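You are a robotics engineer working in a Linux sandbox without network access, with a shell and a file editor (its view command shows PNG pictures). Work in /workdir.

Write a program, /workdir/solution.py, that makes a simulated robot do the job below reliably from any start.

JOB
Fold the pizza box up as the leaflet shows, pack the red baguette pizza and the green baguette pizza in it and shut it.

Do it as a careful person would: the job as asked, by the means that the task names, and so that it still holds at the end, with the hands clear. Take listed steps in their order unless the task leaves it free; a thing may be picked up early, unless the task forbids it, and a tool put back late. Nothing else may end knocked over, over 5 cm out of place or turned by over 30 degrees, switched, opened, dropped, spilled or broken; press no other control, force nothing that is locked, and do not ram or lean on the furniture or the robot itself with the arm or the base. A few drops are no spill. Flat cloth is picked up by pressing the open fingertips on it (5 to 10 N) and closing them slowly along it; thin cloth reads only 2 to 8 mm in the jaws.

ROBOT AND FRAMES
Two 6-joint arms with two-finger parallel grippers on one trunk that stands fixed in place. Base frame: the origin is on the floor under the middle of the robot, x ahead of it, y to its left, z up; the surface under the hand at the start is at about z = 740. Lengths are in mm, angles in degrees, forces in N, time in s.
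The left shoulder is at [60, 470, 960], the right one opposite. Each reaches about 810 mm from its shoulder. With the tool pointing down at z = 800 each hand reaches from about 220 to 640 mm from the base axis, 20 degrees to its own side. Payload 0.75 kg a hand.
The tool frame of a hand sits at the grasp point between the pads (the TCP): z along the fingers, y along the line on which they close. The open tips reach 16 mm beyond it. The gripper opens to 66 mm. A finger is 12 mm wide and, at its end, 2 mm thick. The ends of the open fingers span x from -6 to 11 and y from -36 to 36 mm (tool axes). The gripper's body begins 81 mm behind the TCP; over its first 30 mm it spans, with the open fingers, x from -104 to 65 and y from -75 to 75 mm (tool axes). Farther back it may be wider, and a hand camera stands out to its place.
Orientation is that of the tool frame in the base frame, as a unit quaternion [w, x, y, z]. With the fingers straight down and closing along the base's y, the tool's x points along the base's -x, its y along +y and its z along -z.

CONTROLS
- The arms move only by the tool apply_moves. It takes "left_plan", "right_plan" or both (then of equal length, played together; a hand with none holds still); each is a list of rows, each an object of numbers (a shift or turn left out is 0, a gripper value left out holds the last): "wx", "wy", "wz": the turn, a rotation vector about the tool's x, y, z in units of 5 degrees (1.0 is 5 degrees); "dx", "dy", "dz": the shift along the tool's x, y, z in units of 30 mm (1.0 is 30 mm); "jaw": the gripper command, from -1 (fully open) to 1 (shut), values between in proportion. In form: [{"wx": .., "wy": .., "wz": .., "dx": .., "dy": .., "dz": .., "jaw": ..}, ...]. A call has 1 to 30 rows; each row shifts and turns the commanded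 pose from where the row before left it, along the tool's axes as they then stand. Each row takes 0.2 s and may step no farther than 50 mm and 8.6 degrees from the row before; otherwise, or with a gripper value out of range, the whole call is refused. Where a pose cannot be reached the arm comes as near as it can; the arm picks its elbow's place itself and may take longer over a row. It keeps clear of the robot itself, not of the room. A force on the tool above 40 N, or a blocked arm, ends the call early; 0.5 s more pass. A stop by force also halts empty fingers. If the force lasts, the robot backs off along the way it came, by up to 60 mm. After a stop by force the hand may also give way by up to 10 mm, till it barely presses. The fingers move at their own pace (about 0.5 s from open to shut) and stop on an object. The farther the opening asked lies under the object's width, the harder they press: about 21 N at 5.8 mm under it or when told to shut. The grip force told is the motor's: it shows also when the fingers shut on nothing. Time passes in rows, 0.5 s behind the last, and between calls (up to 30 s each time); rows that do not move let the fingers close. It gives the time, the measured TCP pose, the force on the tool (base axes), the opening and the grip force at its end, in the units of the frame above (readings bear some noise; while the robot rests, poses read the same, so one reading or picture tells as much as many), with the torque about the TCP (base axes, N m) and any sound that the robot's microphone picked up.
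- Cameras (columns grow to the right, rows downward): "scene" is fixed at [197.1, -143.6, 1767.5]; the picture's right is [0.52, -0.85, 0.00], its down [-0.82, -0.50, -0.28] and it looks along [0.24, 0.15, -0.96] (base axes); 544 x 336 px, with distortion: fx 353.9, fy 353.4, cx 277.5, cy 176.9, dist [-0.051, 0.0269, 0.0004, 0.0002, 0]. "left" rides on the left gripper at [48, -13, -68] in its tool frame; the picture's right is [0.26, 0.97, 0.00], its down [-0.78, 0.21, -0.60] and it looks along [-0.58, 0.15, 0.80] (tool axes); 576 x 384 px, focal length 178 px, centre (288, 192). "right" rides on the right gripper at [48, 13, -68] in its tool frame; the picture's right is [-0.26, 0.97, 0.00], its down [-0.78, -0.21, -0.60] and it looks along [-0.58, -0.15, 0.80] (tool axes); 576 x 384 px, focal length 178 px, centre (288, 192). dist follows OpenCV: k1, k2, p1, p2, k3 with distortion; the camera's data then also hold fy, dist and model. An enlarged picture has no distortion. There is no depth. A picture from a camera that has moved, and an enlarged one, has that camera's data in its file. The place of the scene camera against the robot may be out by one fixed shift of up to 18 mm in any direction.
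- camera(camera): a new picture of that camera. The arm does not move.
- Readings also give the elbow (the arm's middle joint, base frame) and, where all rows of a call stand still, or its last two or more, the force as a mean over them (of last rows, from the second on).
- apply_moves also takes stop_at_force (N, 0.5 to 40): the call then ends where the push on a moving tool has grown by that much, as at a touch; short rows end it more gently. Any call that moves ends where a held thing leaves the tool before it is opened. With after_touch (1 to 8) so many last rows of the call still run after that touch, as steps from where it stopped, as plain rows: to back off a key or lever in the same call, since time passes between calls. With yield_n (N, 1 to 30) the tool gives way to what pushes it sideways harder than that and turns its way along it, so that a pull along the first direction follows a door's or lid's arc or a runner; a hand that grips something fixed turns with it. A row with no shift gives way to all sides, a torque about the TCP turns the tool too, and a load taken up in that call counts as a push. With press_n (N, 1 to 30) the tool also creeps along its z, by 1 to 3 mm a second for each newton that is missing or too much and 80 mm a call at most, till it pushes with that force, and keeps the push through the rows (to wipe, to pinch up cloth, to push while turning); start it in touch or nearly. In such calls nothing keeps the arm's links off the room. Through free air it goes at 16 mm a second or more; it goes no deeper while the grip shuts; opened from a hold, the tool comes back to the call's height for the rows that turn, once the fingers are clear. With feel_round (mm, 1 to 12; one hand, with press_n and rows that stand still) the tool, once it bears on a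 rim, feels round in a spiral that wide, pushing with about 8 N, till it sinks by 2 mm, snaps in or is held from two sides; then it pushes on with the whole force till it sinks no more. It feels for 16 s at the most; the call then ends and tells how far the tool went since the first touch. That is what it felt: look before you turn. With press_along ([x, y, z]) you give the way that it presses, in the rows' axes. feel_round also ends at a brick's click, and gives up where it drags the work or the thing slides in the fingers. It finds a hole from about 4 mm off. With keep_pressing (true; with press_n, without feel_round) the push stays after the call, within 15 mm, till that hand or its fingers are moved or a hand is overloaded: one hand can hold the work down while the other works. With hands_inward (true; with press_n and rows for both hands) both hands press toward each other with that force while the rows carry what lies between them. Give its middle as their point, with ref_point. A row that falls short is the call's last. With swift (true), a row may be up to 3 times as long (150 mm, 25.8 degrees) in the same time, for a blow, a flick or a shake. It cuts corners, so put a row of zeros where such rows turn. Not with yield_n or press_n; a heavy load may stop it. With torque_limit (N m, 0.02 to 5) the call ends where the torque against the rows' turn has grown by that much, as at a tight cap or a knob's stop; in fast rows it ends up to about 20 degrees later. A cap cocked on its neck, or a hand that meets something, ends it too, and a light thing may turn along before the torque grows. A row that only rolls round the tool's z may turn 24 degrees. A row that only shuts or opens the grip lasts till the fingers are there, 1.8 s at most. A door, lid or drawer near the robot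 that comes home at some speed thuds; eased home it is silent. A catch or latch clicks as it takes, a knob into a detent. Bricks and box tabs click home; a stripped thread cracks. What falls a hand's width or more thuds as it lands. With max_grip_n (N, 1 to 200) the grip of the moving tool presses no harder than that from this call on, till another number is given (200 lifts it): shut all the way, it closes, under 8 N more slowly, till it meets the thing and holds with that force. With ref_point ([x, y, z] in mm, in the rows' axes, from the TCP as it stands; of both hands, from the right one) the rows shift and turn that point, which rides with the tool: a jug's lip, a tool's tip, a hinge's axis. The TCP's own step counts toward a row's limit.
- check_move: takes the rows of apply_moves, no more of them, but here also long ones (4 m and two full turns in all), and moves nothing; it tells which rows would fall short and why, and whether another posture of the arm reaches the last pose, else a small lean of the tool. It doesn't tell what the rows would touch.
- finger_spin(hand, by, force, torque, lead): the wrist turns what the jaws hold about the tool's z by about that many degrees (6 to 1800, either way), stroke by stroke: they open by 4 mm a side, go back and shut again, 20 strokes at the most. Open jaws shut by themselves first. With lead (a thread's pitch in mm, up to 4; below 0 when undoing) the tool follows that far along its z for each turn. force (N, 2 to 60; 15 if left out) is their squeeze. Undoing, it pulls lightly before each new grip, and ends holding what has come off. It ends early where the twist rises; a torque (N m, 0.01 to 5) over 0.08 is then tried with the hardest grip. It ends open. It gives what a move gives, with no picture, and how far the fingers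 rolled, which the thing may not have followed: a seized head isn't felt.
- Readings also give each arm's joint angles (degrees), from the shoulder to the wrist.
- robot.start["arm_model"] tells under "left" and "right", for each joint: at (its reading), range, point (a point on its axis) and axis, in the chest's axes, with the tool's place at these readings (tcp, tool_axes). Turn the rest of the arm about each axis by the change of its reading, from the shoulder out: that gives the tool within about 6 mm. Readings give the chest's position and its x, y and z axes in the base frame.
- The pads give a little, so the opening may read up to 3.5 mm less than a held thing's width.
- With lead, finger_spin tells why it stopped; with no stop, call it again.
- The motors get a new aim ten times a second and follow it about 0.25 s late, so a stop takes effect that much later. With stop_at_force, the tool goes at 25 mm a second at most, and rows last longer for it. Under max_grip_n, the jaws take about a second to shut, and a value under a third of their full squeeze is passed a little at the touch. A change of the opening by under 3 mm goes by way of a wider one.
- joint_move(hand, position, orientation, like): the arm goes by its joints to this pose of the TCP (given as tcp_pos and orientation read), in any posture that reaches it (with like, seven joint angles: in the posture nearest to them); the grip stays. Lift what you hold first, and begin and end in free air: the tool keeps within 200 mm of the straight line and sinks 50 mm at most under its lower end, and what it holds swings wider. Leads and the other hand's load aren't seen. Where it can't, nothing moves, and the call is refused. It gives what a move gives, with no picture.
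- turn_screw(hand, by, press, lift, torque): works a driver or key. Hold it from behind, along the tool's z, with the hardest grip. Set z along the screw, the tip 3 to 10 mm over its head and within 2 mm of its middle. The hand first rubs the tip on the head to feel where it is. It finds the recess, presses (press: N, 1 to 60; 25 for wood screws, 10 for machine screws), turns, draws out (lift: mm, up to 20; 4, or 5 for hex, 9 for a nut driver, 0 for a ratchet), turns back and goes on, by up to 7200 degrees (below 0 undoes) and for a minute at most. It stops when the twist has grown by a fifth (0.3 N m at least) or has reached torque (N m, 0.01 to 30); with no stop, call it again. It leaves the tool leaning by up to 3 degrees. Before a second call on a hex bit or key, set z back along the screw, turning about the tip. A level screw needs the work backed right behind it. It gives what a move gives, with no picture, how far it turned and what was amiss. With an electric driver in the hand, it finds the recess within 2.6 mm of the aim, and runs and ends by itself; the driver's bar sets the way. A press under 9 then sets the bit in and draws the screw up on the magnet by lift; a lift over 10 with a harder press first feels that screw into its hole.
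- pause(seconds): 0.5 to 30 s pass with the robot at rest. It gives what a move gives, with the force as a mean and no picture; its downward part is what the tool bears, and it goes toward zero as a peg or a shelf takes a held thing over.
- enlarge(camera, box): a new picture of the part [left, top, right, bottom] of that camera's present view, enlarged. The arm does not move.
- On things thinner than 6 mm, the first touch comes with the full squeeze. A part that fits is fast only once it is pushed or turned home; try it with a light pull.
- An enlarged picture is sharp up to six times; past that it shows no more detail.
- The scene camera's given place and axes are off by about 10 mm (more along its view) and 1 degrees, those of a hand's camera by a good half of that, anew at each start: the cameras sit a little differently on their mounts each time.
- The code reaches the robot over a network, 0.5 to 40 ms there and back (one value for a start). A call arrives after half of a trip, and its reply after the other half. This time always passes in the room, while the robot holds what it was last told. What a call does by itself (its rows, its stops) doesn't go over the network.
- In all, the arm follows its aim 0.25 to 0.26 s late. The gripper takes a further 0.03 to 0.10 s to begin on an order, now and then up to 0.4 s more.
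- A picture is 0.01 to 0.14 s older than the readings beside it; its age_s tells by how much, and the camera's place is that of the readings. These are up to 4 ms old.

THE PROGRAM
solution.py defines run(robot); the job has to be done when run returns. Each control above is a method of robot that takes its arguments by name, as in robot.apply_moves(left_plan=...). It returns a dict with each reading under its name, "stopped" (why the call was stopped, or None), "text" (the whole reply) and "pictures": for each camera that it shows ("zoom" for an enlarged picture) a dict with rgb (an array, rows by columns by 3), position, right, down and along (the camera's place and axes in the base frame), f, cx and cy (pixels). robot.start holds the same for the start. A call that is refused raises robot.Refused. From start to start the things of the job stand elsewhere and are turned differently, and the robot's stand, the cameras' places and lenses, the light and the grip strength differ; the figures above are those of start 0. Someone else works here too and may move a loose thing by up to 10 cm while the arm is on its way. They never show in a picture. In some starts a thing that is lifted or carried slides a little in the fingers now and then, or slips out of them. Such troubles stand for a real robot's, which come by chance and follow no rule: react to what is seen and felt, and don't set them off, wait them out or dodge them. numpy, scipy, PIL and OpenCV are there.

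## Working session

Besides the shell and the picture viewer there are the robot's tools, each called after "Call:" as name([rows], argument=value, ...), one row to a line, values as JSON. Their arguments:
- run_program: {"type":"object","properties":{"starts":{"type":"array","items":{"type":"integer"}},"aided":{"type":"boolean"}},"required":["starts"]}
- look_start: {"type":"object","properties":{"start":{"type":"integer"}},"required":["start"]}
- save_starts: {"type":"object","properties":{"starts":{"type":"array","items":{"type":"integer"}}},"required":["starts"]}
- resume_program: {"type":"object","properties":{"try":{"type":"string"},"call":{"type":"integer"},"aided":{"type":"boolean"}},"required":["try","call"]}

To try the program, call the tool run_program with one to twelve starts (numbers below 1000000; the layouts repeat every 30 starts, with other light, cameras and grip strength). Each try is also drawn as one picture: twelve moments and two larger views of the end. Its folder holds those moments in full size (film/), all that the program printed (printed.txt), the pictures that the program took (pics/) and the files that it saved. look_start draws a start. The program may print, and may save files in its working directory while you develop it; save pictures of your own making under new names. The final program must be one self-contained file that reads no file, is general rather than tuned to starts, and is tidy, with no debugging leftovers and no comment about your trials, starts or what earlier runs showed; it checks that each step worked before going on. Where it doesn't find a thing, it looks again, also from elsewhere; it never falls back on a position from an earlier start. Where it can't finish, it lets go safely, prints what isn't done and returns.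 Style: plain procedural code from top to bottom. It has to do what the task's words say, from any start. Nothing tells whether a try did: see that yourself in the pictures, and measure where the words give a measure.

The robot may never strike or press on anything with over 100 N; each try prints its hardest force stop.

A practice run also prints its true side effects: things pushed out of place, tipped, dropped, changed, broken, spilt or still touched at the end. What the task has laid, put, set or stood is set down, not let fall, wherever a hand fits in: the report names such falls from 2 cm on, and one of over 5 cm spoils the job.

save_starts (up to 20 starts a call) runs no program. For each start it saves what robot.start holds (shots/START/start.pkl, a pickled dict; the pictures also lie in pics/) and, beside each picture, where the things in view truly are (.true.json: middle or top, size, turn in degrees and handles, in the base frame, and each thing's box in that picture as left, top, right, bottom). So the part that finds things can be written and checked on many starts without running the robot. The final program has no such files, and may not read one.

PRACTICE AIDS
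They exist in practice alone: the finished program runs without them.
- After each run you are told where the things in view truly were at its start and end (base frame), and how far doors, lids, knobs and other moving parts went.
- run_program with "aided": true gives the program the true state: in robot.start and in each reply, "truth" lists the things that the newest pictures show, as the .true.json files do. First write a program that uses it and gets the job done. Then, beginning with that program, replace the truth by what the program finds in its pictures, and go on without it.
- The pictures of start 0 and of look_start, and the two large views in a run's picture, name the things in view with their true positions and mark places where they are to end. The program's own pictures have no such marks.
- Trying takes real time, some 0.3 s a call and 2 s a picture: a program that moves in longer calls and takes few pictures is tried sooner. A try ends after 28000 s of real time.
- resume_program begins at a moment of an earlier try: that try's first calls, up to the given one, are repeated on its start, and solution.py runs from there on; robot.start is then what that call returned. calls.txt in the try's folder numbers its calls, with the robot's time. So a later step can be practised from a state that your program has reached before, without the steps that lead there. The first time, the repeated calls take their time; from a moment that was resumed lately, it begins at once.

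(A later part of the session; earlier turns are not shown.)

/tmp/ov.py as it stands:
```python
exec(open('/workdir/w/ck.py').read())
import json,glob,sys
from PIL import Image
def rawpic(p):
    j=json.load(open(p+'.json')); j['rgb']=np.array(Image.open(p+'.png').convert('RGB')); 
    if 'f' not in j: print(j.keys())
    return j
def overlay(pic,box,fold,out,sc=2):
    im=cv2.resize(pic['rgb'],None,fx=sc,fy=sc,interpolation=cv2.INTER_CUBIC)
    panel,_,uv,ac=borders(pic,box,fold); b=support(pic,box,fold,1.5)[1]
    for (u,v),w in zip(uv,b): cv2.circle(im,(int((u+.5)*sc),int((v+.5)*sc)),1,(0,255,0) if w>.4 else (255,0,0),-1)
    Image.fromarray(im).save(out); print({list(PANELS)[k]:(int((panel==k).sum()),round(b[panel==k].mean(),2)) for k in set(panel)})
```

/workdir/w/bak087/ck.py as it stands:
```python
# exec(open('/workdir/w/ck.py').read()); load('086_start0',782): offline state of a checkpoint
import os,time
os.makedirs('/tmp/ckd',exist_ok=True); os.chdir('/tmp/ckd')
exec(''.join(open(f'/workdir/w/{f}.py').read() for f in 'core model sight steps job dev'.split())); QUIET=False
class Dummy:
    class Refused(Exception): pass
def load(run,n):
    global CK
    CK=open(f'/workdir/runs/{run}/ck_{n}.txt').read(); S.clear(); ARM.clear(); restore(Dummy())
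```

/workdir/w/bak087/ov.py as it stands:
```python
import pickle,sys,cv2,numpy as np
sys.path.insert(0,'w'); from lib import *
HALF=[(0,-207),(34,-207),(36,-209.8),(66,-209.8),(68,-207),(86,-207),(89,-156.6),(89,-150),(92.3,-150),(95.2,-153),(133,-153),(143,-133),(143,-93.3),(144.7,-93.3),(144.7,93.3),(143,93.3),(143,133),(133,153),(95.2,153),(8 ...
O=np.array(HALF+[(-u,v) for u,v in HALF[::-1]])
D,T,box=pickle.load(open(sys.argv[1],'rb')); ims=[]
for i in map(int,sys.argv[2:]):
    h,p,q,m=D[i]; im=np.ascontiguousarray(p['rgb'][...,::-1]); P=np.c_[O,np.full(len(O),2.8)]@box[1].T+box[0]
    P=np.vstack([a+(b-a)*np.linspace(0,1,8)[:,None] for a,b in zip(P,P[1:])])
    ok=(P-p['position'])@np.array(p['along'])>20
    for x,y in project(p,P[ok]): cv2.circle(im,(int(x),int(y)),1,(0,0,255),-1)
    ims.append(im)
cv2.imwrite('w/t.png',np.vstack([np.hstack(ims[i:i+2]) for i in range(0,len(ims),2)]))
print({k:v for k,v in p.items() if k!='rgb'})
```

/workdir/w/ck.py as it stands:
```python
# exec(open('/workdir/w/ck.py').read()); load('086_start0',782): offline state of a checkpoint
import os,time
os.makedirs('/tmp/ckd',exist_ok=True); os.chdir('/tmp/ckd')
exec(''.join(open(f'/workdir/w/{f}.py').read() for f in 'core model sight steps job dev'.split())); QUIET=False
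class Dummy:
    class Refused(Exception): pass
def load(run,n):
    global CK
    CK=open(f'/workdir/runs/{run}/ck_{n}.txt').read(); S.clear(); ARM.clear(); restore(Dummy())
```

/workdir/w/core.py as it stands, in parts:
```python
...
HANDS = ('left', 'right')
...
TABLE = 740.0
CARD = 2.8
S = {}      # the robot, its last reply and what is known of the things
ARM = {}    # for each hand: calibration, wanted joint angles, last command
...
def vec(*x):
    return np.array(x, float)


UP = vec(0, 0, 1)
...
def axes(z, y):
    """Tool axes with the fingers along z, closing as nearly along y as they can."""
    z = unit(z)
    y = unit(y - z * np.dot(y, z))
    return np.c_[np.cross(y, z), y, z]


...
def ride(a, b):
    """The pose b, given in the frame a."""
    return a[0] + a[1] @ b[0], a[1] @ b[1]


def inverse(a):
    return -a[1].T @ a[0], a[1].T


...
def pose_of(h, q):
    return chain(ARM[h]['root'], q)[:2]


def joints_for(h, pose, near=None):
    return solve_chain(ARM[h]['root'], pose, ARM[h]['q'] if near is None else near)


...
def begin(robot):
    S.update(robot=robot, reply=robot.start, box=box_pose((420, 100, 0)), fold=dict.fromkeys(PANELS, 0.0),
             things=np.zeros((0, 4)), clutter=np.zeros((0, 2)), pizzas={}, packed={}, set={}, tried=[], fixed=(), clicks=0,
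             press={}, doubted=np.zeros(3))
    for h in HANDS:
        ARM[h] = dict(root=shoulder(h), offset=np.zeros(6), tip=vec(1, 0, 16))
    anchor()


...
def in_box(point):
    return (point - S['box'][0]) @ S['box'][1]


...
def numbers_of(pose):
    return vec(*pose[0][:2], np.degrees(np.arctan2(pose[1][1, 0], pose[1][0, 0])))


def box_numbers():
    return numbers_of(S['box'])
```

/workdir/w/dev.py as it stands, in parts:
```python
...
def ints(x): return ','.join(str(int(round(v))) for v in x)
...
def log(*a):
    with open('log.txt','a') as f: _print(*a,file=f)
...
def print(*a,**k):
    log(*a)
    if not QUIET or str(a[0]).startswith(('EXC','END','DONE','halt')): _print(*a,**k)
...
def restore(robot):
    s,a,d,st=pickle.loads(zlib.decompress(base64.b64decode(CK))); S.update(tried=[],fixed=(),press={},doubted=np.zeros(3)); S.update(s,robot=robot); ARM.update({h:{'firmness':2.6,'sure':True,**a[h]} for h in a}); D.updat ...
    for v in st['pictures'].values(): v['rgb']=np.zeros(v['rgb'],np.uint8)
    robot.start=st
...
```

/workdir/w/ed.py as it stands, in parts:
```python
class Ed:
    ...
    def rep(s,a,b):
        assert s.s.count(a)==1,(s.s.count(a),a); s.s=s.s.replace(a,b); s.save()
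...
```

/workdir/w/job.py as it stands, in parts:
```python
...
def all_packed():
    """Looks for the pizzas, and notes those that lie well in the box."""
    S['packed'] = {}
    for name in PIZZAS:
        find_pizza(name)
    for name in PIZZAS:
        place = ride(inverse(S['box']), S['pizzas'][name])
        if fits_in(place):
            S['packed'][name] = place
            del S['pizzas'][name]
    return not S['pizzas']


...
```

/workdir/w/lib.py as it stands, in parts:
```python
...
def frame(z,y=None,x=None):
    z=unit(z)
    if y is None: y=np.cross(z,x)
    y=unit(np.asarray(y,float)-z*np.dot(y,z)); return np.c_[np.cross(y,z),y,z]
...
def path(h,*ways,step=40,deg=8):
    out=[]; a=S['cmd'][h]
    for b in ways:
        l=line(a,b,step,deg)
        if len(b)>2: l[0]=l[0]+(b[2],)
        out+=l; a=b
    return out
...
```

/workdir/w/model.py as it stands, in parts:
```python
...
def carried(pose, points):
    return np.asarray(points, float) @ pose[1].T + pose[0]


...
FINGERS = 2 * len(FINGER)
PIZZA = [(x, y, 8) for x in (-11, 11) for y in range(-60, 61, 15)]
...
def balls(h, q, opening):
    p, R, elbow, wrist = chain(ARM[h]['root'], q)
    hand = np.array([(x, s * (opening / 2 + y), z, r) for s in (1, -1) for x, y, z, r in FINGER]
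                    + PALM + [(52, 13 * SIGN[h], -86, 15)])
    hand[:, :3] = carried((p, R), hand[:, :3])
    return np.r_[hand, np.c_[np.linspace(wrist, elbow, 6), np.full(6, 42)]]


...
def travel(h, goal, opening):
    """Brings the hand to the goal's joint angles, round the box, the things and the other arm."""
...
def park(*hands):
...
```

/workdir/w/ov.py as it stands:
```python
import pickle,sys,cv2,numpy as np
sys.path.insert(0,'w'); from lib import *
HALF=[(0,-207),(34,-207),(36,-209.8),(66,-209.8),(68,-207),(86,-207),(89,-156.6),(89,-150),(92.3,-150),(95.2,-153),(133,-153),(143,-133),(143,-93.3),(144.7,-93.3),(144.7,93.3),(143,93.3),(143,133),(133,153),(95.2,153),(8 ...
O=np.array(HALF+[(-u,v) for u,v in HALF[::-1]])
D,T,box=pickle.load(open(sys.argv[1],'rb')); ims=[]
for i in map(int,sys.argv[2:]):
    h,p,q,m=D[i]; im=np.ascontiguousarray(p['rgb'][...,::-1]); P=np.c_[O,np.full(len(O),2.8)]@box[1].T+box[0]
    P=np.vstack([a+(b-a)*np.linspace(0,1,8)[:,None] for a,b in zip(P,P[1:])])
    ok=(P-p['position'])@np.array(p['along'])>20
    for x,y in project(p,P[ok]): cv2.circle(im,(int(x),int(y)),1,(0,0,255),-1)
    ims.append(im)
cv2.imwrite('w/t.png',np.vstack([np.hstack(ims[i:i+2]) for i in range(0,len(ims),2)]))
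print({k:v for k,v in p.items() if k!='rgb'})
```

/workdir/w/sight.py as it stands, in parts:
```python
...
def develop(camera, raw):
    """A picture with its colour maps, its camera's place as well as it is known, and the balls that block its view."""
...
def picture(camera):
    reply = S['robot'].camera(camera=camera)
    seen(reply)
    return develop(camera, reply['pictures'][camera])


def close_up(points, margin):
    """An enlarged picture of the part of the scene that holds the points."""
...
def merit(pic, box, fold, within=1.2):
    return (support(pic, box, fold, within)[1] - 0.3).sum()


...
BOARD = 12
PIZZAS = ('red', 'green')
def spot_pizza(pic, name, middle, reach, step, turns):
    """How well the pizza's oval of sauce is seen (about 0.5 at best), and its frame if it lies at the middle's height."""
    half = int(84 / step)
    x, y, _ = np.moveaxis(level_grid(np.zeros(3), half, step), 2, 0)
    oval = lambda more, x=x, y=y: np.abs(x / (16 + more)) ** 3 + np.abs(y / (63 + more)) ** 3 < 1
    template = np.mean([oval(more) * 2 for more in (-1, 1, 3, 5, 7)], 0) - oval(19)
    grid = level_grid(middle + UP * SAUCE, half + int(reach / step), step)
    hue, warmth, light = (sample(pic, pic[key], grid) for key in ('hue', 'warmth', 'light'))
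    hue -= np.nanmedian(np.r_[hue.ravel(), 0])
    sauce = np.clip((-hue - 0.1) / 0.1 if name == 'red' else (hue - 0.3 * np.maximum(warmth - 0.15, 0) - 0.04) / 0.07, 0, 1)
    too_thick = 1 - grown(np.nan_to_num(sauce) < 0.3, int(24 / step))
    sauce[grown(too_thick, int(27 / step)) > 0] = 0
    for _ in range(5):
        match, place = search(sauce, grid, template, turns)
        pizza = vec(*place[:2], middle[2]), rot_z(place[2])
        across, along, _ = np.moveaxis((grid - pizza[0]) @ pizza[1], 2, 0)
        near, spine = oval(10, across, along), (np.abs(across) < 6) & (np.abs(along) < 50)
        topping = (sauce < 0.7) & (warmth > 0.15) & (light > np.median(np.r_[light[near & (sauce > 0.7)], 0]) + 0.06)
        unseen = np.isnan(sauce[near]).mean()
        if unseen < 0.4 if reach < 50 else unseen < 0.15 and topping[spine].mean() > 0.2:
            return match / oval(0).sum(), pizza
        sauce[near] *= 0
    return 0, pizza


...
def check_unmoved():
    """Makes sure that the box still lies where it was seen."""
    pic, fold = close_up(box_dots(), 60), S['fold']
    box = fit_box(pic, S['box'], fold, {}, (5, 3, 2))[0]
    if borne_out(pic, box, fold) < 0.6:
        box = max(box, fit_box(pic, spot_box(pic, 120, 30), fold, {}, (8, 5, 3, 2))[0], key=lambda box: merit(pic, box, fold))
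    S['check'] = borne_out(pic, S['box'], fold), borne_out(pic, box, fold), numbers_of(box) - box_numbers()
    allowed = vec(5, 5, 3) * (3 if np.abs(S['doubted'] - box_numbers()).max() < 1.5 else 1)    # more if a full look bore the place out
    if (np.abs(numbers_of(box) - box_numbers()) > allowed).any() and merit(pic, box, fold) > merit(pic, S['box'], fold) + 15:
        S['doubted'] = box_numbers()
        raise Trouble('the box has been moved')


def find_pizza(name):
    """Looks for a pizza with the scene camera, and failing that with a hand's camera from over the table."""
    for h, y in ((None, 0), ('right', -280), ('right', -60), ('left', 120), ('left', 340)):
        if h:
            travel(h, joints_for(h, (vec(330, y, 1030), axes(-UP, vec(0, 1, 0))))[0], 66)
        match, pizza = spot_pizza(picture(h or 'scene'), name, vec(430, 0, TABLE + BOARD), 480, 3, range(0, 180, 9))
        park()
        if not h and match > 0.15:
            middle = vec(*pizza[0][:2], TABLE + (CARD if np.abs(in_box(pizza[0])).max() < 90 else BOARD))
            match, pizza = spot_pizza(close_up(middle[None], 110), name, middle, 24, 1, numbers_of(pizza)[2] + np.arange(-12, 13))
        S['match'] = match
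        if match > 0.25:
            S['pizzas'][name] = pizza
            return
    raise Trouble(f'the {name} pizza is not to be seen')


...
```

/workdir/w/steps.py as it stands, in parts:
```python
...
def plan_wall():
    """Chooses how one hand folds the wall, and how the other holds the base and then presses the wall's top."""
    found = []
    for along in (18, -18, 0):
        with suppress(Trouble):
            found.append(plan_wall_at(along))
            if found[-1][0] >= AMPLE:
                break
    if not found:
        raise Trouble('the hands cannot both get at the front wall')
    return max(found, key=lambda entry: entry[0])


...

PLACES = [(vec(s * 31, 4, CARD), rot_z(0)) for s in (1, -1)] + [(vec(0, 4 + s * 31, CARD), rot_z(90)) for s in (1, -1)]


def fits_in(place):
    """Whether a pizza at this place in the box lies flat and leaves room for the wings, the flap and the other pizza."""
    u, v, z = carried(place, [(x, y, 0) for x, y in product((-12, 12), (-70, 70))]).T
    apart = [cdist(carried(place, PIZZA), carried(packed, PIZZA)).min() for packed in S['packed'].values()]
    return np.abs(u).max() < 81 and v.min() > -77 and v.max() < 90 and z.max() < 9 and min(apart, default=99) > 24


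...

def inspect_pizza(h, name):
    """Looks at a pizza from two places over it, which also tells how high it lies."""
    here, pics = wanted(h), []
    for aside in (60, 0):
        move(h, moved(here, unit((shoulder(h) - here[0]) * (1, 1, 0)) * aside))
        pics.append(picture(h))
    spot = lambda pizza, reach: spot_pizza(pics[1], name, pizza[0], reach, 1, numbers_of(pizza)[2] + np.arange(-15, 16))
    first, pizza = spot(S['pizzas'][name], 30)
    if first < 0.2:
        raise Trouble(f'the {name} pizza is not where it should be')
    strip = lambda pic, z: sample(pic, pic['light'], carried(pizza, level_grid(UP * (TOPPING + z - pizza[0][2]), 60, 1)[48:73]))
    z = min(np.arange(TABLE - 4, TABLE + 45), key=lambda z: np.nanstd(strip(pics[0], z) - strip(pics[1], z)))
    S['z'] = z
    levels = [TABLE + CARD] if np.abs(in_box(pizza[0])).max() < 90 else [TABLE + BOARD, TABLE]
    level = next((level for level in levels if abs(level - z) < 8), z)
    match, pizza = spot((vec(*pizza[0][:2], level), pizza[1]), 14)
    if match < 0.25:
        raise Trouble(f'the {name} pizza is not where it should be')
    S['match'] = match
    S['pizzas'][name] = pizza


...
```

```bash
cd /workdir; cat w/ed.py; python3 - <<'E'
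exec(open('/workdir/w/ed.py').read())
e=Ed('sight')
e.rep("""        unseen = np.isnan(sauce[near]).mean()
        if unseen < 0.4 if reach < 50 else unseen < 0.15 and topping[spine].mean() > 0.2:
""","""        quarters = [np.nan_to_num(sauce[(np.abs(across) < 14) & (np.abs(along - k) < 15)]).mean() for k in (-45, -15, 15, 45)]
        unseen, whole = np.isnan(sauce[near]).mean(), topping[spine].mean() > 0.2 and min(quarters) > 0.25 * max(quarters)
        if unseen < 0.4 if reach < 50 else unseen < 0.15 and whole:
""")
e.rep("""        match, pizza = spot_pizza(picture(h or 'scene'), name, vec(430, 0, TABLE + BOARD), 480, 3, range(0, 180, 9))
        park()
        if not h and match > 0.15:
            middle = vec(*pizza[0][:2], TABLE + (CARD if np.abs(in_box(pizza[0])).max() < 90 else BOARD))
            match, pizza = spot_pizza(close_up(middle[None], 110), name, middle, 24, 1, numbers_of(pizza)[2] + np.arange(-12, 13))
""","""        pic = picture(h or 'scene')
        park()
        match, pizza = spot_pizza(pic, name, vec(430, 0, TABLE + BOARD), 480, 3, range(0, 180, 9))
        if match > 0.15:
            middle = vec(*pizza[0][:2], TABLE + (CARD if np.abs(in_box(pizza[0])).max() < 90 else BOARD))
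            pic = pic if h else close_up(middle[None], 110)
            match, pizza = spot_pizza(pic, name, middle, 24, 1, numbers_of(pizza)[2] + np.arange(-12, 13))
""")
e.rep("""    if (np.abs(numbers_of(box) - box_numbers()) > allowed).any() and merit(pic, box, fold) > merit(pic, S['box'], fold) + 15:
""","""    gain = [measure(pic, box, fold) - measure(pic, S['box'], fold) for measure in (merit, borne_out)]
    if (np.abs(numbers_of(box) - box_numbers()) > allowed).any() and gain[0] > 15 and gain[1] > 0.15:
""")
e=Ed('steps')
e.rep("vec(s * 31, 4, CARD)","vec(s * 31, 7, CARD)")
e.rep("""    inspect_pizza(h, name)
    take = ride""","""    inspect_pizza(h, name)
    if fits_in(place_of(name)):
        S['inspected'][name] = place_of(name)
        return
    S['inspected'].pop(name, None)
    take = ride""")
e.rep("""def fits_in(place):""","""def place_of(name):
    \"\"\"Where a pizza lies in the box frame. What a hand's camera saw from close by holds till a look clearly gainsays it.\"\"\"
    place = ride(inverse(S['box']), S['pizzas'][name])
    known = S['inspected'].get(name, place)
    return known if cdist(carried(known, PIZZA), carried(place, PIZZA)).min(1).max() < 14 else place


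def fits_in(place):""")
e.rep("""    if fits_in(place_of(name)):
        S['inspected'][name] = place_of(name)
        return
    S['inspected'].pop(name, None)
""","""    S['inspected'][name] = ride(inverse(S['box']), S['pizzas'][name])
    if fits_in(S['inspected'][name]):
        return
    del S['inspected'][name]
""")
e=Ed('job')
e.rep("""        place = ride(inverse(S['box']), S['pizzas'][name])
        if fits_in(place):
            S['packed'][name] = place
""","""        if fits_in(place_of(name)):
            S['packed'][name] = place_of(name)
""")
e=Ed('core')
e.rep("press={}, doubted","press={}, inspected={}, doubted")
e=Ed('dev')
e.rep("press={},doubted","press={},inspected={},doubted")
E
diff <(cat w/bak091/{core,model,sight,steps,job}.py) <(cat w/{core,model,sight,steps,job}.py)
```

```text
class Ed:
    def __init__(s,f): s.p=f'/workdir/w/{f}.py'; s.s=open(s.p).read()
    def rep(s,a,b):
        assert s.s.count(a)==1,(s.s.count(a),a); s.s=s.s.replace(a,b); s.save()
    def cut(s,a,b,new):
        i=s.s.index(a); j=s.s.index(b,i); s.s=s.s[:i]+new+s.s[j:]; s.save()
    def save(s): open(s.p,'w').write(s.s)
357c357
<              press={}, doubted=np.zeros(3))
---
>              press={}, inspected={}, doubted=np.zeros(3))
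926,927c926,928
<         unseen = np.isnan(sauce[near]).mean()
<         if unseen < 0.4 if reach < 50 else unseen < 0.15 and topping[spine].mean() > 0.2:
---
>         quarters = [np.nan_to_num(sauce[(np.abs(across) < 14) & (np.abs(along - k) < 15)]).mean() for k in (-45, -15, 15, 45)]
>         unseen, whole = np.isnan(sauce[near]).mean(), topping[spine].mean() > 0.2 and min(quarters) > 0.25 * max(quarters)
>         if unseen < 0.4 if reach < 50 else unseen < 0.15 and whole:
1003c1004,1005
<     if (np.abs(numbers_of(box) - box_numbers()) > allowed).any() and merit(pic, box, fold) > merit(pic, S['box'], fold) + 15:
---
>     gain = [measure(pic, box, fold) - measure(pic, S['box'], fold) for measure in (merit, borne_out)]
>     if (np.abs(numbers_of(box) - box_numbers()) > allowed).any() and gain[0] > 15 and gain[1] > 0.15:
1013c1015
<         match, pizza = spot_pizza(picture(h or 'scene'), name, vec(430, 0, TABLE + BOARD), 480, 3, range(0, 180, 9))
---
>         pic = picture(h or 'scene')
1015c1017,1018
<         if not h and match > 0.15:
---
>         match, pizza = spot_pizza(pic, name, vec(430, 0, TABLE + BOARD), 480, 3, range(0, 180, 9))
>         if match > 0.15:
1017c1020,1021
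<             match, pizza = spot_pizza(close_up(middle[None], 110), name, middle, 24, 1, numbers_of(pizza)[2] + np.arange(-12, 13))
---
>             pic = pic if h else close_up(middle[None], 110)
>             match, pizza = spot_pizza(pic, name, middle, 24, 1, numbers_of(pizza)[2] + np.arange(-12, 13))
1828c1832,1839
< PLACES = [(vec(s * 31, 4, CARD), rot_z(0)) for s in (1, -1)] + [(vec(0, 4 + s * 31, CARD), rot_z(90)) for s in (1, -1)]
---
> PLACES = [(vec(s * 31, 7, CARD), rot_z(0)) for s in (1, -1)] + [(vec(0, 4 + s * 31, CARD), rot_z(90)) for s in (1, -1)]
> 
> 
> def place_of(name):
>     """Where a pizza lies in the box frame. What a hand's camera saw from close by holds till a look clearly gainsays it."""
>     place = ride(inverse(S['box']), S['pizzas'][name])
>     known = S['inspected'].get(name, place)
>     return known if cdist(carried(known, PIZZA), carried(place, PIZZA)).min(1).max() < 14 else place
1902a1914,1917
>     S['inspected'][name] = ride(inverse(S['box']), S['pizzas'][name])
>     if fits_in(S['inspected'][name]):
>         return
>     del S['inspected'][name]
2072,2074c2087,2088
<         place = ride(inverse(S['box']), S['pizzas'][name])
<         if fits_in(place):
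<             S['packed'][name] = place
---
>         if fits_in(place_of(name)):
>             S['packed'][name] = place_of(name)
```

```bash
cd /workdir; cat > /tmp/pz3.py <<'E'
exec(open('/tmp/ov.py').read())
import re,pickle
for s in (54,55):
    run=f'091_start{s}'; L=open(f'/workdir/runs/{run}/log.txt').read()
    c=[int(x) for x in re.findall(r'BEGIN (\d+) pack',L)][0]
    load(run,c)
    fs=sorted((int(os.path.basename(f).split('_')[0]),f[:-4]) for f in glob.glob(f'/workdir/runs/{run}/pics/*.png'))
    fs=[f for n,f in fs if n>=c-10][:70 if s!=55 else 20]
    for a in fs:
        h=a.split('_')[-1]
        if h in HANDS:
            raw=rawpic(a)
            if raw['position'][2]<1050: continue
            u,_,vt=np.linalg.svd(np.array([raw['right'],raw['down'],raw['along']],float).T)
            eye=(vec(*raw['position']),u@vt)
            # motor joints from the nominal camera pose
            y=min((-280,-60,120,340),key=lambda y:abs(y-raw['position'][1]))
            q=joints_for(h,(vec(330,y,1030),axes(-UP,vec(0,1,0))))[0]
            pic=develop('scene',raw); pic['eye']=ride(pose_of(h,q),ARM[h]['mount']); pic['body']=balls(h,q,66)[:FINGERS]
            for name in PIZZAS:
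                m,p=spot_pizza(pic,name,vec(430,0,TABLE+BOARD),480,3,range(0,180,9))
                if m>0.15:
                    mid=vec(*p[0][:2],TABLE+(CARD if np.abs(in_box(p[0])).max()<90 else BOARD))
                    m2,p2=spot_pizza(pic,name,mid,24,1,numbers_of(p)[2]+np.arange(-12,13))
                    print(s,os.path.basename(a),y,name,'%.2f %.2f'%(m,m2),ints(numbers_of(p)),ints(numbers_of(p2)))
E
(python3 /tmp/pz2.py 31 32 33 35 48 55 > /tmp/a2.txt 2>&1 &  python3 /tmp/pz2.py 53 54 56 57 58 59 > /tmp/b2.txt 2>&1; wait); diff /tmp/a.txt /tmp/a2.txt; diff /tmp/b.txt /tmp/b2.txt; python3 /tmp/pz3.py; ls shots | wc -l
```

```text
47,52d46
< 55 878_scene red 0.36 0.41 294,498,114 -217,410 0.18 1.00 0.46 0.00
< 55 895_scene red 0.36 0.41 294,498,114 -217,410 0.18 1.00 0.46 0.00
< 55 912_scene red 0.36 0.41 294,498,114 -217,410 0.18 1.00 0.46 0.00
< 55 929_scene red 0.36 0.41 294,498,114 -217,410 0.18 1.00 0.46 0.00
< 55 946_scene red 0.36 0.41 294,498,114 -217,410 0.18 1.00 0.46 0.00
< 55 963_scene red 0.36 0.41 294,498,114 -217,410 0.18 1.00 0.46 0.00
14d13
< 54 955_scene red 0.25 0.49 469,83,0 38,-9 0.40 0.57 0.55 0.48
54 867_right -280 red 0.45 0.46 397,87,0 402,98,-2
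54 900_right -280 red 0.44 0.46 397,87,0 399,98,-1
54 926_right -280 red 0.43 0.44 463,96,0 468,105,0
54 981_right -280 red 0.43 0.43 469,93,0 474,104,0
54 1007_right -280 red 0.43 0.43 472,93,0 477,104,0
55 882_right -280 red 0.35 0.38 544,-288,54 547,-290,51
55 882_right -280 green 0.61 0.64 502,-342,45 503,-342,47
55 899_right -280 red 0.35 0.38 547,-285,54 549,-286,51
55 899_right -280 green 0.60 0.63 505,-339,45 506,-338,47
30
```

```bash
cd /workdir; python3 - <<'E'
exec(open('/workdir/w/ed.py').read())
e=Ed('sight')
e.rep("""        if h:
            travel(h, joints_for(h, (vec(330, y, 1030), axes(-UP, vec(0, 1, 0))))[0], 66)
""","""        if h:
            with suppress(Trouble):
                travel(h, joints_for(h, (vec(330, y, 1030), axes(-UP, vec(0, 1, 0))))[0], 66)
""")
E
sed -n 125,640p w/steps.py
```

```text
LENGTH = {'side': 53.2, 'wing': 45.6, 'flap': 45.5, 'wall': 51.5}
LEVEL = -2.4        # the roll at which one fingertip is on the card and the other on the table


def straddle(spot, roll, span, opening, up=0):
    """The pose with the fingers on either side of a panel's span, rolled about the inner fingertip."""
    frame, lean, flip = spot
    point = vec((span - opening) / 2 - 2.2, 0, CARD / 2 + up)
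    return placed(frame, point, jaws_along_x(roll, lean, flip), -flip * (opening / 2 + 2.2))


def pinch(frame, lean, flip, roll, out):
    return placed(frame, rot_y(-roll) @ vec(0, 0, out), jaws_along_x(roll, lean, flip))


def spring_back(angle):
    """Where a crease comes to rest after being held at an angle for some seconds."""
    return float(np.interp(angle, (10, 24, 58, 180), (0, 6.5, 32, 106.5)))


def length_of(name):
    return LENGTH[name.split()[-1]]


def spots_on(name, spots, leans=(0, -15, 15, -28, 28)):
    """Both hands, and frames along a crease, each with the leans and flips that a hand may take there."""
    for h, along, lean, flip in product(HANDS, spots, leans, (1, -1)):
        yield h, abs(lean) / 6 + abs(along) / 40, (ride(crease_frame(name), (vec(0, along, 0), np.eye(3))), lean, flip)


def span_of(name):
    return length_of(name) * cos(S['fold'][name])


def plan_lift(name):
    options, span = [], span_of(name)
    rolls = (24,) if name in FRONT else (48, 41, 34) if S['fold'][name] >= 4 else (22,)
    for (h, cost, spot), roll in product(spots_on(name, (0, -20, 20, -40, 40)), rolls):
        last = straddle(spot, roll, span, span - 4)
        plan = [(straddle(spot, LEVEL, span, 64, up), 64) for up in (60, 0)] + [(last, span - 4), (moved(last, UP * 40), 64)]
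        if carried(spot[0], (length_of(name) + 6, 0, 0))[0] > S['edge'] + 12:
            options.append((h, cost + (rolls[0] - roll) / 4, plan, (spot, roll)))
    return choose(options, family(name))


def level_out(h, pose, out, push):
    """Rolls the hand till the outer fingertip bears on the table too. Gives that roll."""
    for roll in LEVEL + 0.3 - 0.55 * np.arange(5):
        bear(h, (pose(roll), None, push, 2))
        lever = (torque(h) @ np.cross(out, UP) - 16 * force(h) @ out) / max(force(h)[2], 5)
        watch(h, f'level {roll:.1f} {lever:.0f}')
        if lever > -15:
            break
    return roll


def roll_up(chosen, name, flat, hard):
    """Grips a panel between its crease and its edge, rolls it up and holds it, so that it only partly springs back."""
    _, (h, _, _, (spot, roll)), _, hover = chosen
    rest, span, out, firm = S['fold'][name], span_of(name), spot[0][1][:, 0], ARM[h]['firmness']
    outward = out @ unit((spot[0][0] - shoulder(h)) * (1, 1, 0))
    pose = lambda roll: moved(straddle(spot, roll, span, S['reply'][h + '_opening']), -out * 2 * flat)
    wide, start = min(65.5, span + 12), LEVEL + (0.3 if flat else 1.2)
    approach(h, hover, wide, (1.5, -spot[2] * 27, 16))
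    settle_on(h, moved(pose(start), UP * 3), UP * 5)
    bear(h, (pose(start), None, -UP * 2, 2), (pose(start), None, -UP * 13, 2))
    watch(h, f'landed {spot[1:]} {roll} {firm:.1f} {outward:.1f}')
    if flat:    # the outer finger has to meet the edge just over the table
        start = level_out(h, pose, out, -UP * (20 + 3 * outward) - out * 4) - 0.1
    # The inner finger slides lightly up to the crease, and only then is pressed down so that it catches in it.
    near, order = span - (0.5 if flat else 3), span - 3 - min(9.5, 17 / firm)
    bear(h, *[(pose(start), opening, -UP * 8, rows) for opening, rows in ((None, 2), ((wide + near) / 2, 2), (near, 4))])
    watch(h, 'light')
    for opening, rows in ((None, 3), (None, 2), (order, 5)) if flat else ((None, 3), (order, 5)):
        bear(h, (pose(start), opening, -UP * (hard + 2 * outward - 1) - out * 4, rows))
        watch(h, 'grip' if opening else 'press')
    gripped = lambda: S['reply'][h + '_finger_force'] > 3 or rest >= 15
    if not gripped():
        raise Trouble(f'the {name} slid under the fingers')
    for k, angle in enumerate(np.linspace(0, roll, int(roll / 13) + 2)[1:]):
        tighter = None
        if S['reply'][h + '_finger_force'] < 15 - 2 * firm and order > span - 15:
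            tighter = order = order - 3.2
        # The joints' friction turns round as the roll begins, and shows in the force that is read.
        bear(h, (pose(angle), tighter, -out * 5 - UP * (hard + (4 * outward - 1) * (k == 0)), 4))
        watch(h, angle)
        if not gripped():
            S['fold'][name] = max(rest, spring_back(rest + angle - 6)) + 1.2
            raise Trouble(f'the {name} slipped from the fingers')
    dwell(5)
    S['fold'][name] = spring_back(rest + roll + 3)
    relax(h)
    shift(h, UP * 14, opening=65.5, rows=2)
    shift(h, UP * 40)


def lift(chosen, name):
    """Rolls a panel up. After a slip the hand presses harder, and after a stop by force less hard."""
    flat = S['fold'][name] < (13 if name in S['press'] else 4)
    hard = S['press'].pop(name, (23 if name in WINGS else 25) if flat else 20)
    try:
        roll_up(chosen, name, flat, hard)
    except Trouble as trouble:
        S['press'][name] = np.clip(hard + (-3 if 'stopped' in str(trouble) else 1.5), 17, 26.5)
        raise


# ---------------------------------------------------------------- holding a standing panel

def fork(spot, name, angle, depth):
    """The pose and the opening that have one finger at a leaning panel's edge and the other on its inner face."""
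    opening = depth * abs(cos(angle)) / sin(angle) + 3
    point = vec(length_of(name) * cos(angle) - depth * cos(angle) / sin(angle) / 2, 0, length_of(name) * sin(angle) - depth)
    return placed(spot[0], point, jaws_along_x(0, *spot[1:])), opening


def depth_of(name, most=25):
    return min(most, length_of(name) * sin(S['fold'][name]) - 3)


def grab_plan(spot, name, most=25):
    pose = fork(spot, name, S['fold'][name], depth_of(name, most))[0]
    return [(moved(pose, UP * 50), 66), (pose, 66), (pinch(*spot, 0, length_of(name) - most), 0)]


def grab(h, spot, name, hover, come=approach, most=25):
    """Closes the fingers on a panel, which stands it upright. Gives the fingertips' height on it."""
    rest, depth = S['fold'][name], depth_of(name, most)
    pose, opening = fork(spot, name, rest, depth)
    come(h, hover, min(66, opening + 28))
    settle_on(h, pose, UP * (depth + 8))
    push = lambda angle: -UP * np.interp(angle, (30, 70), (8, 3))    # keeps the box from sliding away under the inner finger
    way = line(h, pose, None, push(rest), 2)
    for opening in np.arange(opening - 4, 4, -6):
        angle = np.degrees(np.arctan2(depth, opening - 3))
        way = line(h, fork(spot, name, angle, depth + (angle - rest) / 25)[0], opening, push(angle), 2, way)
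    out = length_of(name) - depth - (90 - rest) / 30
    go(**{h: line(h, pinch(*spot, 0, out), 0, push(90), 4, way)})
    watch(h, 'shut')
    if S['reply'][h + '_opening'] > 3.6:    # a grip that has stalled only goes on after it has been eased
        move(h, wanted(h), opening=S['reply'][h + '_opening'] + 3)
        move(h, wanted(h), opening=0, rows=3)
        watch(h, 'shut')
    if not 1 < S['reply'][h + '_opening'] < 10:
        raise Trouble(f'the fingers did not shut on the {name}')
    return out + np.clip(true_pose(h)[0][2] - wanted(h)[0][2], -6, 6)


def let_go(h, name, outward):
    aside = outward * max(0, length_of(name) * cos(S['fold'][name]) - 26)
    shift(h, aside, opening=66, push=np.zeros(3), rows=4)
    shift(h, UP * 55)


def plan_bend(name, angle):
    return choose([(h, cost, grab_plan(spot, name) + [(pinch(*spot, min(angle - 90, 48), 25), 0)], spot)
                   for h, cost, spot in spots_on(name, (0, -20, 20, -40, 40))], family(name))


def bend(chosen, name, angle):
    """Holds a panel folded over to the angle, so that it springs back only part of the way."""
    _, (h, _, _, spot), _, hover = chosen
    out = grab(h, spot, name, hover)
    top = min(angle - 90, np.degrees(np.arctan2(out + 85, 76)))
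    for part in (0.5, 0.9, 1) if top else ():
        move(h, pinch(*spot, top * (part - 0.2), out), pinch(*spot, top * part, out), push=-UP * 5)
        trim(h) if part < 1 else dwell(8)
        watch(h, f'roll {top * part:.0f}')
        if S['reply'][h + '_opening'] < 1:
            raise Trouble(f'the {name} slipped from the fingers')
    move(h, pinch(*spot, top / 2, out), pinch(*spot, 0, out))
    S['set'][name] = S['fold'][name] = max(S['set'].get(name, 0), spring_back(90 + top))
    let_go(h, name, spot[0][1][:, 0])


def overfold_pose(spot, name, angle, out):
    """The hand rolls only part of the way. Beyond that, the outer fingertip presses on the panel's back."""
    half = CARD / 2 + (length_of(name) - out) * np.tan(np.radians(angle - 132)) / 2
    return placed(spot[0], rot_y(-angle) @ vec(out, 0, -CARD / 2), jaws_along_x(42, *spot[1:]), spot[2] * half)


def plan_overfold(name, angle):
    return choose([(h, cost, grab_plan(spot, name, 10) + [(overfold_pose(spot, name, angle, length_of(name) - 10), 6)], spot)
                   for h, cost, spot in spots_on(name, (0, -20, 20, -40, 40))], family(name))


def overfold(chosen, name, angle):
    """Takes a creased panel by its edge and presses it well over, so that it stands upright afterwards."""
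    _, (h, _, _, spot), _, hover = chosen
    out, push = grab(h, spot, name, hover, most=10), spot[0][1] @ vec(-0.3, 0, -1) * (18 if name in SIDES else 13)
    for roll in (21, 42):
        move(h, pinch(*spot, roll, out), push=-UP * roll / 4, rows=4)
        trim(h)
        watch(h, roll)
        if S['reply'][h + '_opening'] > 4.8:
            raise Trouble(f'the {name} lies askew in the fingers')
    path = [(138, None, 0.6), (145, None, 0.8), (angle - 2, 5, 1)] + [(angle, None, 1)] * 6
    follow(rows=3, most=17, **{h: [(overfold_pose(spot, name, a, out), opening, push * part) for a, opening, part in path]})
    ARM[h]['bias'] = np.zeros(6)
    move(h, overfold_pose(spot, name, 135, out), push=-UP * 3, rows=3)
    move(h, pinch(*spot, 22, out), pinch(*spot, 0, out), push=np.zeros(3), rows=3)
    S['set'][name] = S['fold'][name] = spring_back(angle)
    S['fold'].update(dict.fromkeys(family(name)[1:], -20))
    let_go(h, name, np.zeros(3))


def plan_drag(goal):
    options = []
    for name in SIDES:
        for h, cost, spot in spots_on(name, (0, -40, 40)) if S['fold'][name] > 50 else ():
            plan = grab_plan(spot, name)
            there = ride(goal, ride(inverse(S['box']), plan[-1][0]))
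            options.append((h, cost, plan + [(there, 0), (moved(there, UP * 55), 66)], (spot, name)))
    return choose(options, list(PANELS))


def drag(chosen, goal):
    """Takes the box by a standing side and slides it to a new place."""
    _, (h, _, _, (spot, name)), _, hover = chosen
    there = ride(goal, ride(inverse(S['box']), pinch(*spot, 0, grab(h, spot, name, hover))))
    size = max(np.linalg.norm(there[0] - wanted(h)[0]) / 10, np.linalg.norm(turn_of(wanted(h)[1].T @ there[1])) / 2)
    move(h, moved(wanted(h), UP * 3), moved(there, UP * 3), rows=2 + int(size / 2))
    trim(h)
    move(h, there, rows=2)
    S['box'] = goal
    let_go(h, name, np.zeros(3))


# ---------------------------------------------------------------- ears

def ear_steps(name, lean, slant, flip):
    """The outer fingertip sweeps the ear round, low down, so that the side hardly gives way. The last step leads back."""
    side = PANELS[name][0]
    out, inward = box_dir(*PANELS[name][2], 0), -box_dir(*PANELS[side][2], 0)
    tool = axes(-(UP * cos(slant) + inward * sin(slant)) * cos(lean) - out * sin(lean),
                (inward * cos(slant) - UP * sin(slant)) * flip)
    corner = box_point(PANELS[side][1][0], PANELS[name][1][1], 17), np.eye(3)
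    first, last = S['fold'][name] - 32, (120 if name in FRONT_EARS else 135) + 12 * (S['fold'][name] > 30)
    return [(placed(corner, 44 * (out * cos(a) + inward * sin(a)), tool, -flip * 31), 62,
             (inward * cos(a) - out * sin(a)) * 3 * (a > first + 20))
            for a in [*np.linspace(first, last, 2 * int((last - first) / 38) + 3), 70]]


def plan_ear(name):
    options = []
    for h, lean, slant, flip in product(HANDS, (10, 22, 32, 42), (-14, -7, 0, 7), (1, -1)):
        steps = ear_steps(name, lean, slant, flip)
        plan = [(moved(steps[0][0], UP * 55), 62)] + [step[:2] for step in steps[::2] + steps[-1:]]
        options.append((h, abs(lean - 25) / 10 + abs(slant + 11) / 4, plan + [(moved(steps[-1][0], UP * 65), 62)], steps))
    return choose_pair(options, [name], [PANELS[name][0]])


def fold_ear(chosen, name):
    _, (_, (h, _, _, steps), _, hover), hold = chosen
    hold_base(hold)
    join_in(h, hover, 62)
    settle_on(h, steps[0][0], UP * 45)
    follow(2, **{h: steps[1:-1]})
    dwell(6)
    watch(h, 'held')
    move(h, steps[-3][0], steps[-1][0], moved(steps[-1][0], UP * 65), push=np.zeros(3), rows=3)
    S['fold'].update({name: 85, PANELS[name][0]: min(S['fold'][PANELS[name][0]] - 2, 82)})
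    stop_holding(other(h))


# ---------------------------------------------------------------- the front wall

FRONT_PATH = [  # the three folds, the place pushed, the hand's slant, its push, and the outer finger's place
    (42, 0, 4, 36, 32, 0, 140), (56, 2, 6, 32, 32, 1, 140), (70, 3, 8, 26, 32, 2, 140), (83, 4, 8, 21, 32, 3, 140),
    (91, 16, 10, 19, 32, 7, 140), (91, 34, 10, 19, 32, 8, 140), (91, 54, 10, 19, 32, 8, 140), (91, 74, 11, 21, 30, 8, 20),
    (91, 92, 14, 25, 25, 7, 6), (91, 97, 28, 31, 18, 7, 3), (91, 97, 44, 36, 10, 7, 2), (91, 97, 57, 40, 4, 8, 2),
    (91, 97, 63, 42, 2, 8, 2)]


def raising_steps(frame, lean, flip):
    """The outer finger slides under the lifted edge, swings the front wall up and lets it sink back."""
    pose = lambda x, z: placed(frame, vec(x, 0, z), jaws_along_x(-38, lean, flip), flip * 35)
    steps = [(pose(x, -1.5), 66, -frame[1][:, 0] * push - UP * 2) for x, push in ((122, 0), (108, 0), (98, 2))]
    for a in range(8, 100, 11):
        steps.append((pose(90 * cos(a), 90 * sin(a)), 66, frame[1] @ vec(-sin(a), 0, cos(a)) * min(4.5, a / 6)))
    return steps + [(pose(r * cos(a), r * sin(a)), 66, np.zeros(3)) for a, r in ((75, 90), (58, 90), (42, 90), (28, 150))]


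def wall_doubled():
    """The front wall only stays upright with its inner wall down."""
    return S['fold']['front wall'] > 75


def wall_steps(frame, lean, flip):
    """The inner finger pushes the panels up, over and down. The outer one stays in front of the wall.

    If the panels already form a hook, the jaws slide over it and the outer finger stands the wall up."""
    pose = lambda point, slant, y: placed(frame, point, jaws_along_x(-slant, lean, flip), flip * y)
    now, steps = vec(*[S['fold'][name] for name in FRONT]), []
    hooked = now[1] + now[2] > 75
    if wall_doubled():
        return [(pose(vec(10, 0, z), 2, 15), 30, np.zeros(3)) for z in (75, 55, 40, 26, 14)]
    for wall in np.linspace(min(now[0], 88) - 16, 91, 5) if hooked else ():
        R = rot_y(-wall)
        steps.append((pose(R @ vec(33, 0, -CARD / 2), min(122 - wall, 66), 30), 60, frame[1] @ R[:, 2] * 5 * (wall > now[0])))
    for *fold, out, slant, push, ahead in FRONT_PATH:
        if hooked and fold[1] + fold[2] < now[1] + now[2]:
            continue
        wall, top, inner = fold[0], *(np.maximum(fold[1:], now[1:]) if fold[1] < 74 else fold[1:])
        R = rot_y(-wall - top - inner)
        point = rot_y(-wall) @ vec(53.5, 0, 0) + rot_y(-wall - top) @ vec(6.6, 0, 0) + R @ vec(out, 0, -2)
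        opening = 66 if ahead > 66 else min(66, (ahead - point[0]) / cos(slant))
        steps.append((pose(point, slant, -opening / 2), opening, frame[1] @ np.minimum(R[:, 2], UP) * push))
    return steps


def round_wall(frame, lean, flip, opening, height=11):
    """The pose with the fingertips low on the double wall and the outer finger against its front."""
    return placed(frame, vec(CARD / 2, 0, height), jaws_along_x(-2, lean, flip), flip * opening / 2)


def front_spots(alongs=(0, -18, 18)):
    for h, along, lean, flip in product(HANDS, alongs, (0, -15, 15, -30, 30), (1, -1)):
        yield h, abs(lean) / 10 + abs(along) / 15, (ride(crease_frame('front wall'), (vec(0, along, 0), np.eye(3))), lean, flip)


def plan_front():
    options = []
    for h, cost, spot in front_spots():
        steps = raising_steps(*spot)
        options.append((h, cost, [(moved(steps[0][0], UP * 60), 66)] + [step[:2] for step in steps[::3]], steps))
    return choose_pair(options, FRONT, FRONT_EARS, panel_balls(FRONT, {'front wall': 96}))


def raise_front(chosen):
    _, (_, (h, _, _, steps), _, hover), hold = chosen
    hold_base(hold)
    join_in(h, hover, 66)
    settle_on(h, moved(steps[0][0], UP * 3), UP * 8)
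    follow(2, **{h: steps[:-4]})
    dwell(4)
    follow(4, **{h: steps[-4:]})
    S['fold']['front wall'] = 50
    stop_holding(other(h))


def seating_options(h):
    for u, lean, heading, flip in product((-76, -55, 55, 76), (15, 30, 42), range(0, 360, 45), (1, -1)):
        pose = placed(S['box'], vec(u, -91.5, 57), rot_z(heading) @ rot_y(lean) @ rot_z(-heading) @ jaws_along_x(0, 0, flip))
        yield h, lean / 12, [(moved(pose, UP * 25 - pose[1][:, 2] * 15), 0), (pose, 0)], pose


def plan_wall_at(along):
    options = []
    for h, cost, spot in front_spots([along]):
        steps = wall_steps(*spot)
        plan = [(moved(steps[0][0], box_dir(0, -30, 25)), 66)] + [step[:2] for step in steps[::2]] + [(round_wall(*spot, 12), 12)]
        options.append((h, cost, plan, (steps, spot)))
    merit, work, hold = choose_pair(options, FRONT, FRONT_EARS, panel_balls(FRONT, dict(zip(FRONT, (91, 74, 11)))))
    squeezing = work[2][-len(balls_now(work[1][0])):]
    for seat in ranked(seating_options(hold[1][0]), FRONT, also=squeezing + (0, 0, 0, 8)):
        return min(merit, seat[0] + 3), work, hold, seat
    raise Trouble('no room')


def plan_wall():
    """Chooses how one hand folds the wall, and how the other holds the base and then presses the wall's top."""
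    found = []
    for along in (18, -18, 0):
        with suppress(Trouble):
            found.append(plan_wall_at(along))
            if found[-1][0] >= AMPLE:
                break
    if not found:
        raise Trouble('the hands cannot both get at the front wall')
    return max(found, key=lambda entry: entry[0])


def fold_wall(chosen):
    """Folds the wall top over and the inner wall down, and squeezes the double wall."""
    _, (_, (h, _, _, (steps, spot)), _, hover), hold, seat = chosen
    hold_base(hold)
    join_in(h, hover, steps[0][1])
    settle_on(h, steps[0][0], box_dir(0, -10, 0))
    S['fold'].update({name: max(S['fold'][name] + 2, angle) for name, angle in zip(FRONT, (50, 38, 12))})
    follow(**{h: steps[1:-4]})
    dwell(5)
    watch(h, 'held')
    follow(**{h: steps[-4:]})
    S['fold'].update(zip(FRONT, (52, 46, 60)))
    height = 11
    for k in until(lambda: S['reply'][h + '_opening'] < 9.5, 9, 'the inner wall does not go down'):
        opening = S['reply'][h + '_opening']
        if k:    # a grip that has stalled only goes on after it has been eased
            height = np.clip(height + 0.6 * (12 - in_box(tip_now(h))[2]), 6, 16)
            move(h, round_wall(*spot, opening, height), opening=opening + 1)
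        move(h, round_wall(*spot, max(10, opening - 10), height), opening=0, push=np.zeros(3), rows=10)
        watch(h, 'shut')
    S['fold'].update(zip(FRONT + SIDES + FRONT_EARS, (90, 80, 100, 89, 89, 90, 90)))
    move(h, round_wall(*spot, 9, height), opening=7.5, push=-UP * 4, rows=4)
    watch(h, 'eased')
    stop_holding(other(h))
    if not tabs_home():
        seat_tabs(seat, h, round_wall(*spot, 9, height))
    move(h, wanted(h), opening=30, push=np.zeros(3), rows=3)
    shift(h, UP * 70, rows=5)


def tabs_home():
    return S['clicks'] >= 2


def seat_tabs(seat, squeezer, planned):
    """While one hand holds the double wall loosely, the other presses on its top till the tabs click into their slots."""
    _, (h, _, ((above, _), _), pose), _, hover = seat
    join_in(h, hover, 0)
    pose = moved(pose, box_dir(0, (in_box(true_pose(squeezer)[0]) - in_box(planned[0]))[1], 0))
    settle_on(h, moved(pose, UP * 5), UP * 6)
    for opening in (6, 8.5, 4, 7, None):
        for push in (4, 13, 21, 26, 26):
            if not tabs_home():
                bear(h, (pose, None, -UP * push, 4))
                watch(h, push)
        if tabs_home() or opening is None:
            break
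        bear(h, (pose, None, -UP * 3, 3))
        for opening in (0, opening):
            move(squeezer, planned, opening=opening, rows=5)
    relax(h)
    move(h, above)


def plan_wall_top():
    options = []
    for h, along, lean, flip in product(HANDS, (0, -25, 25, -50, 50), (0, -12, 12), (1, -1)):
        pose = placed(S['box'], vec(along, -93, 56), jaws_along_x(lean, 0, flip))
        options.append((h, abs(lean) / 6 + abs(along) / 25, [(moved(pose, UP * 40), 0), (pose, 0)], pose))
    return choose(options, FRONT)


def press_wall_top(chosen):
    """Presses the double wall's top level, which takes the tabs all the way into their slots."""
    _, (h, _, _, pose), _, hover = chosen
    approach(h, hover, 0)
    settle_on(h, moved(pose, UP * 7), UP * 6)
    for push in (4, 13, 21, 26):
        bear(h, (pose, None, -UP * push, 2))
        watch(h, push)
    dwell(6)
    watch(h, 'held')
    relax(h)
    shift(h, UP * 45)


# ---------------------------------------------------------------- the lid

LID = family('back wall')
LID_PATH = [(0, 0, 90), (8, 6, 78), (20, 12, 66), (35, 15, 58), (50, 16, 52)]
UPRIGHT_PATH = [  # the two folds, how far out on the lid the fingers push, their slant and their push
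    (28, 6, 168, 48, 0), (42, 9, 168, 44, 1), (56, 12, 168, 40, 2), (70, 14, 168, 35, 2), (82, 16, 168, 35, 2),
    (91, 20, 160, 35, 2)]
RETURN_PATH = [(91, 20, 160, 35, 2), (68, 12, 168, 35, 0), (42, 4, 172, 40, 0), (24, 0, 200, 40, 0)]


def lid_at(wall, lid, flap=None):
    return dict(zip(BACK, (wall, lid, S['fold']['flap'] if flap is None else flap)))


def lid_poses(spot, out):
    """Where a hand that pinches the flap has to be while it swings the back wall and the lid up."""
    hold = ride(inverse(panel_pose('flap', {'flap': 90})), pinch(*spot, 0, out))
    return [ride(panel_pose('flap', lid_at(*folds)), hold) for folds in LID_PATH]


def plan_lid_lift():
    options = [(h, cost, grab_plan(spot, 'flap') + [(pose, 0) for pose in lid_poses(spot, 19)[1:]], spot)
               for h, cost, spot in spots_on('flap', (0, -25, 25))]
    return choose_pair(options, LID, also=panel_balls(LID, lid_at(50, 16)))


def lift_lid(chosen):
    """Lifts the lid off the table by its flap, so far that a finger gets under it afterwards."""
    _, (_, (h, _, _, spot), _, hover), hold = chosen
    hold_base(hold)
    poses = lid_poses(spot, grab(h, spot, 'flap', hover, join_in))
    follow(2, **{h: [(pose, None, np.zeros(3)) for pose in poses[1:] + poses[-1:]]})
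    dwell(5)
    watch(h, 'held')
    move(h, poses[-2], poses[-3])
    move(h, poses[-3], opening=60, rows=3)
    shift(h, -poses[-3][1][:, 2] * 50)
    S['fold'].update(lid_at(25, 3))
    stop_holding(other(h))


def lid_pushing_options(then):
    """From behind, the shut fingers push the lid upright, and then along a further path."""
    now = S['fold']['back wall']
    path = [(now - 12, 0, 168, 48, 0)] + [row for row in UPRIGHT_PATH if row[0] > min(now, 80)] + then
    for h, along, lean, flip in product(HANDS, (0, -25, 25), (0, -15, 15, -30, 30), (1, -1)):
        frame, steps = ride(crease_frame('back wall'), (vec(0, along, 0), np.eye(3))), []
        for wall, lid, out, slant, push in path:
            R = rot_y(-wall - max(lid, min(S['fold']['lid'], 55)))
            point = rot_y(-wall) @ vec(53.2, 0, 0) + R @ vec(out, 0, -1.4)
            steps.append((placed(frame, point, jaws_along_x(-slant, lean, flip), -flip), 0, frame[1] @ R[:, 2] * push))
        plan = [(moved(steps[0][0], frame[1] @ vec(40, 0, 15)), 0)] + [step[:2] for step in steps[::2]]
        yield h, abs(lean) / 10 + abs(along) / 15, plan, steps


def plan_lid():
    return choose_pair(lid_pushing_options(RETURN_PATH), LID, also=panel_balls(LID, lid_at(91, 20)))


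def raise_lid(chosen):
    _, (_, (h, _, _, steps), _, hover), hold = chosen
    hold_base(hold)
    join_in(h, hover, 0)
    move(h, steps[0][0])
    follow(2, **{h: steps[1:-3]})
    dwell(8)
    watch(h, 'held')
```

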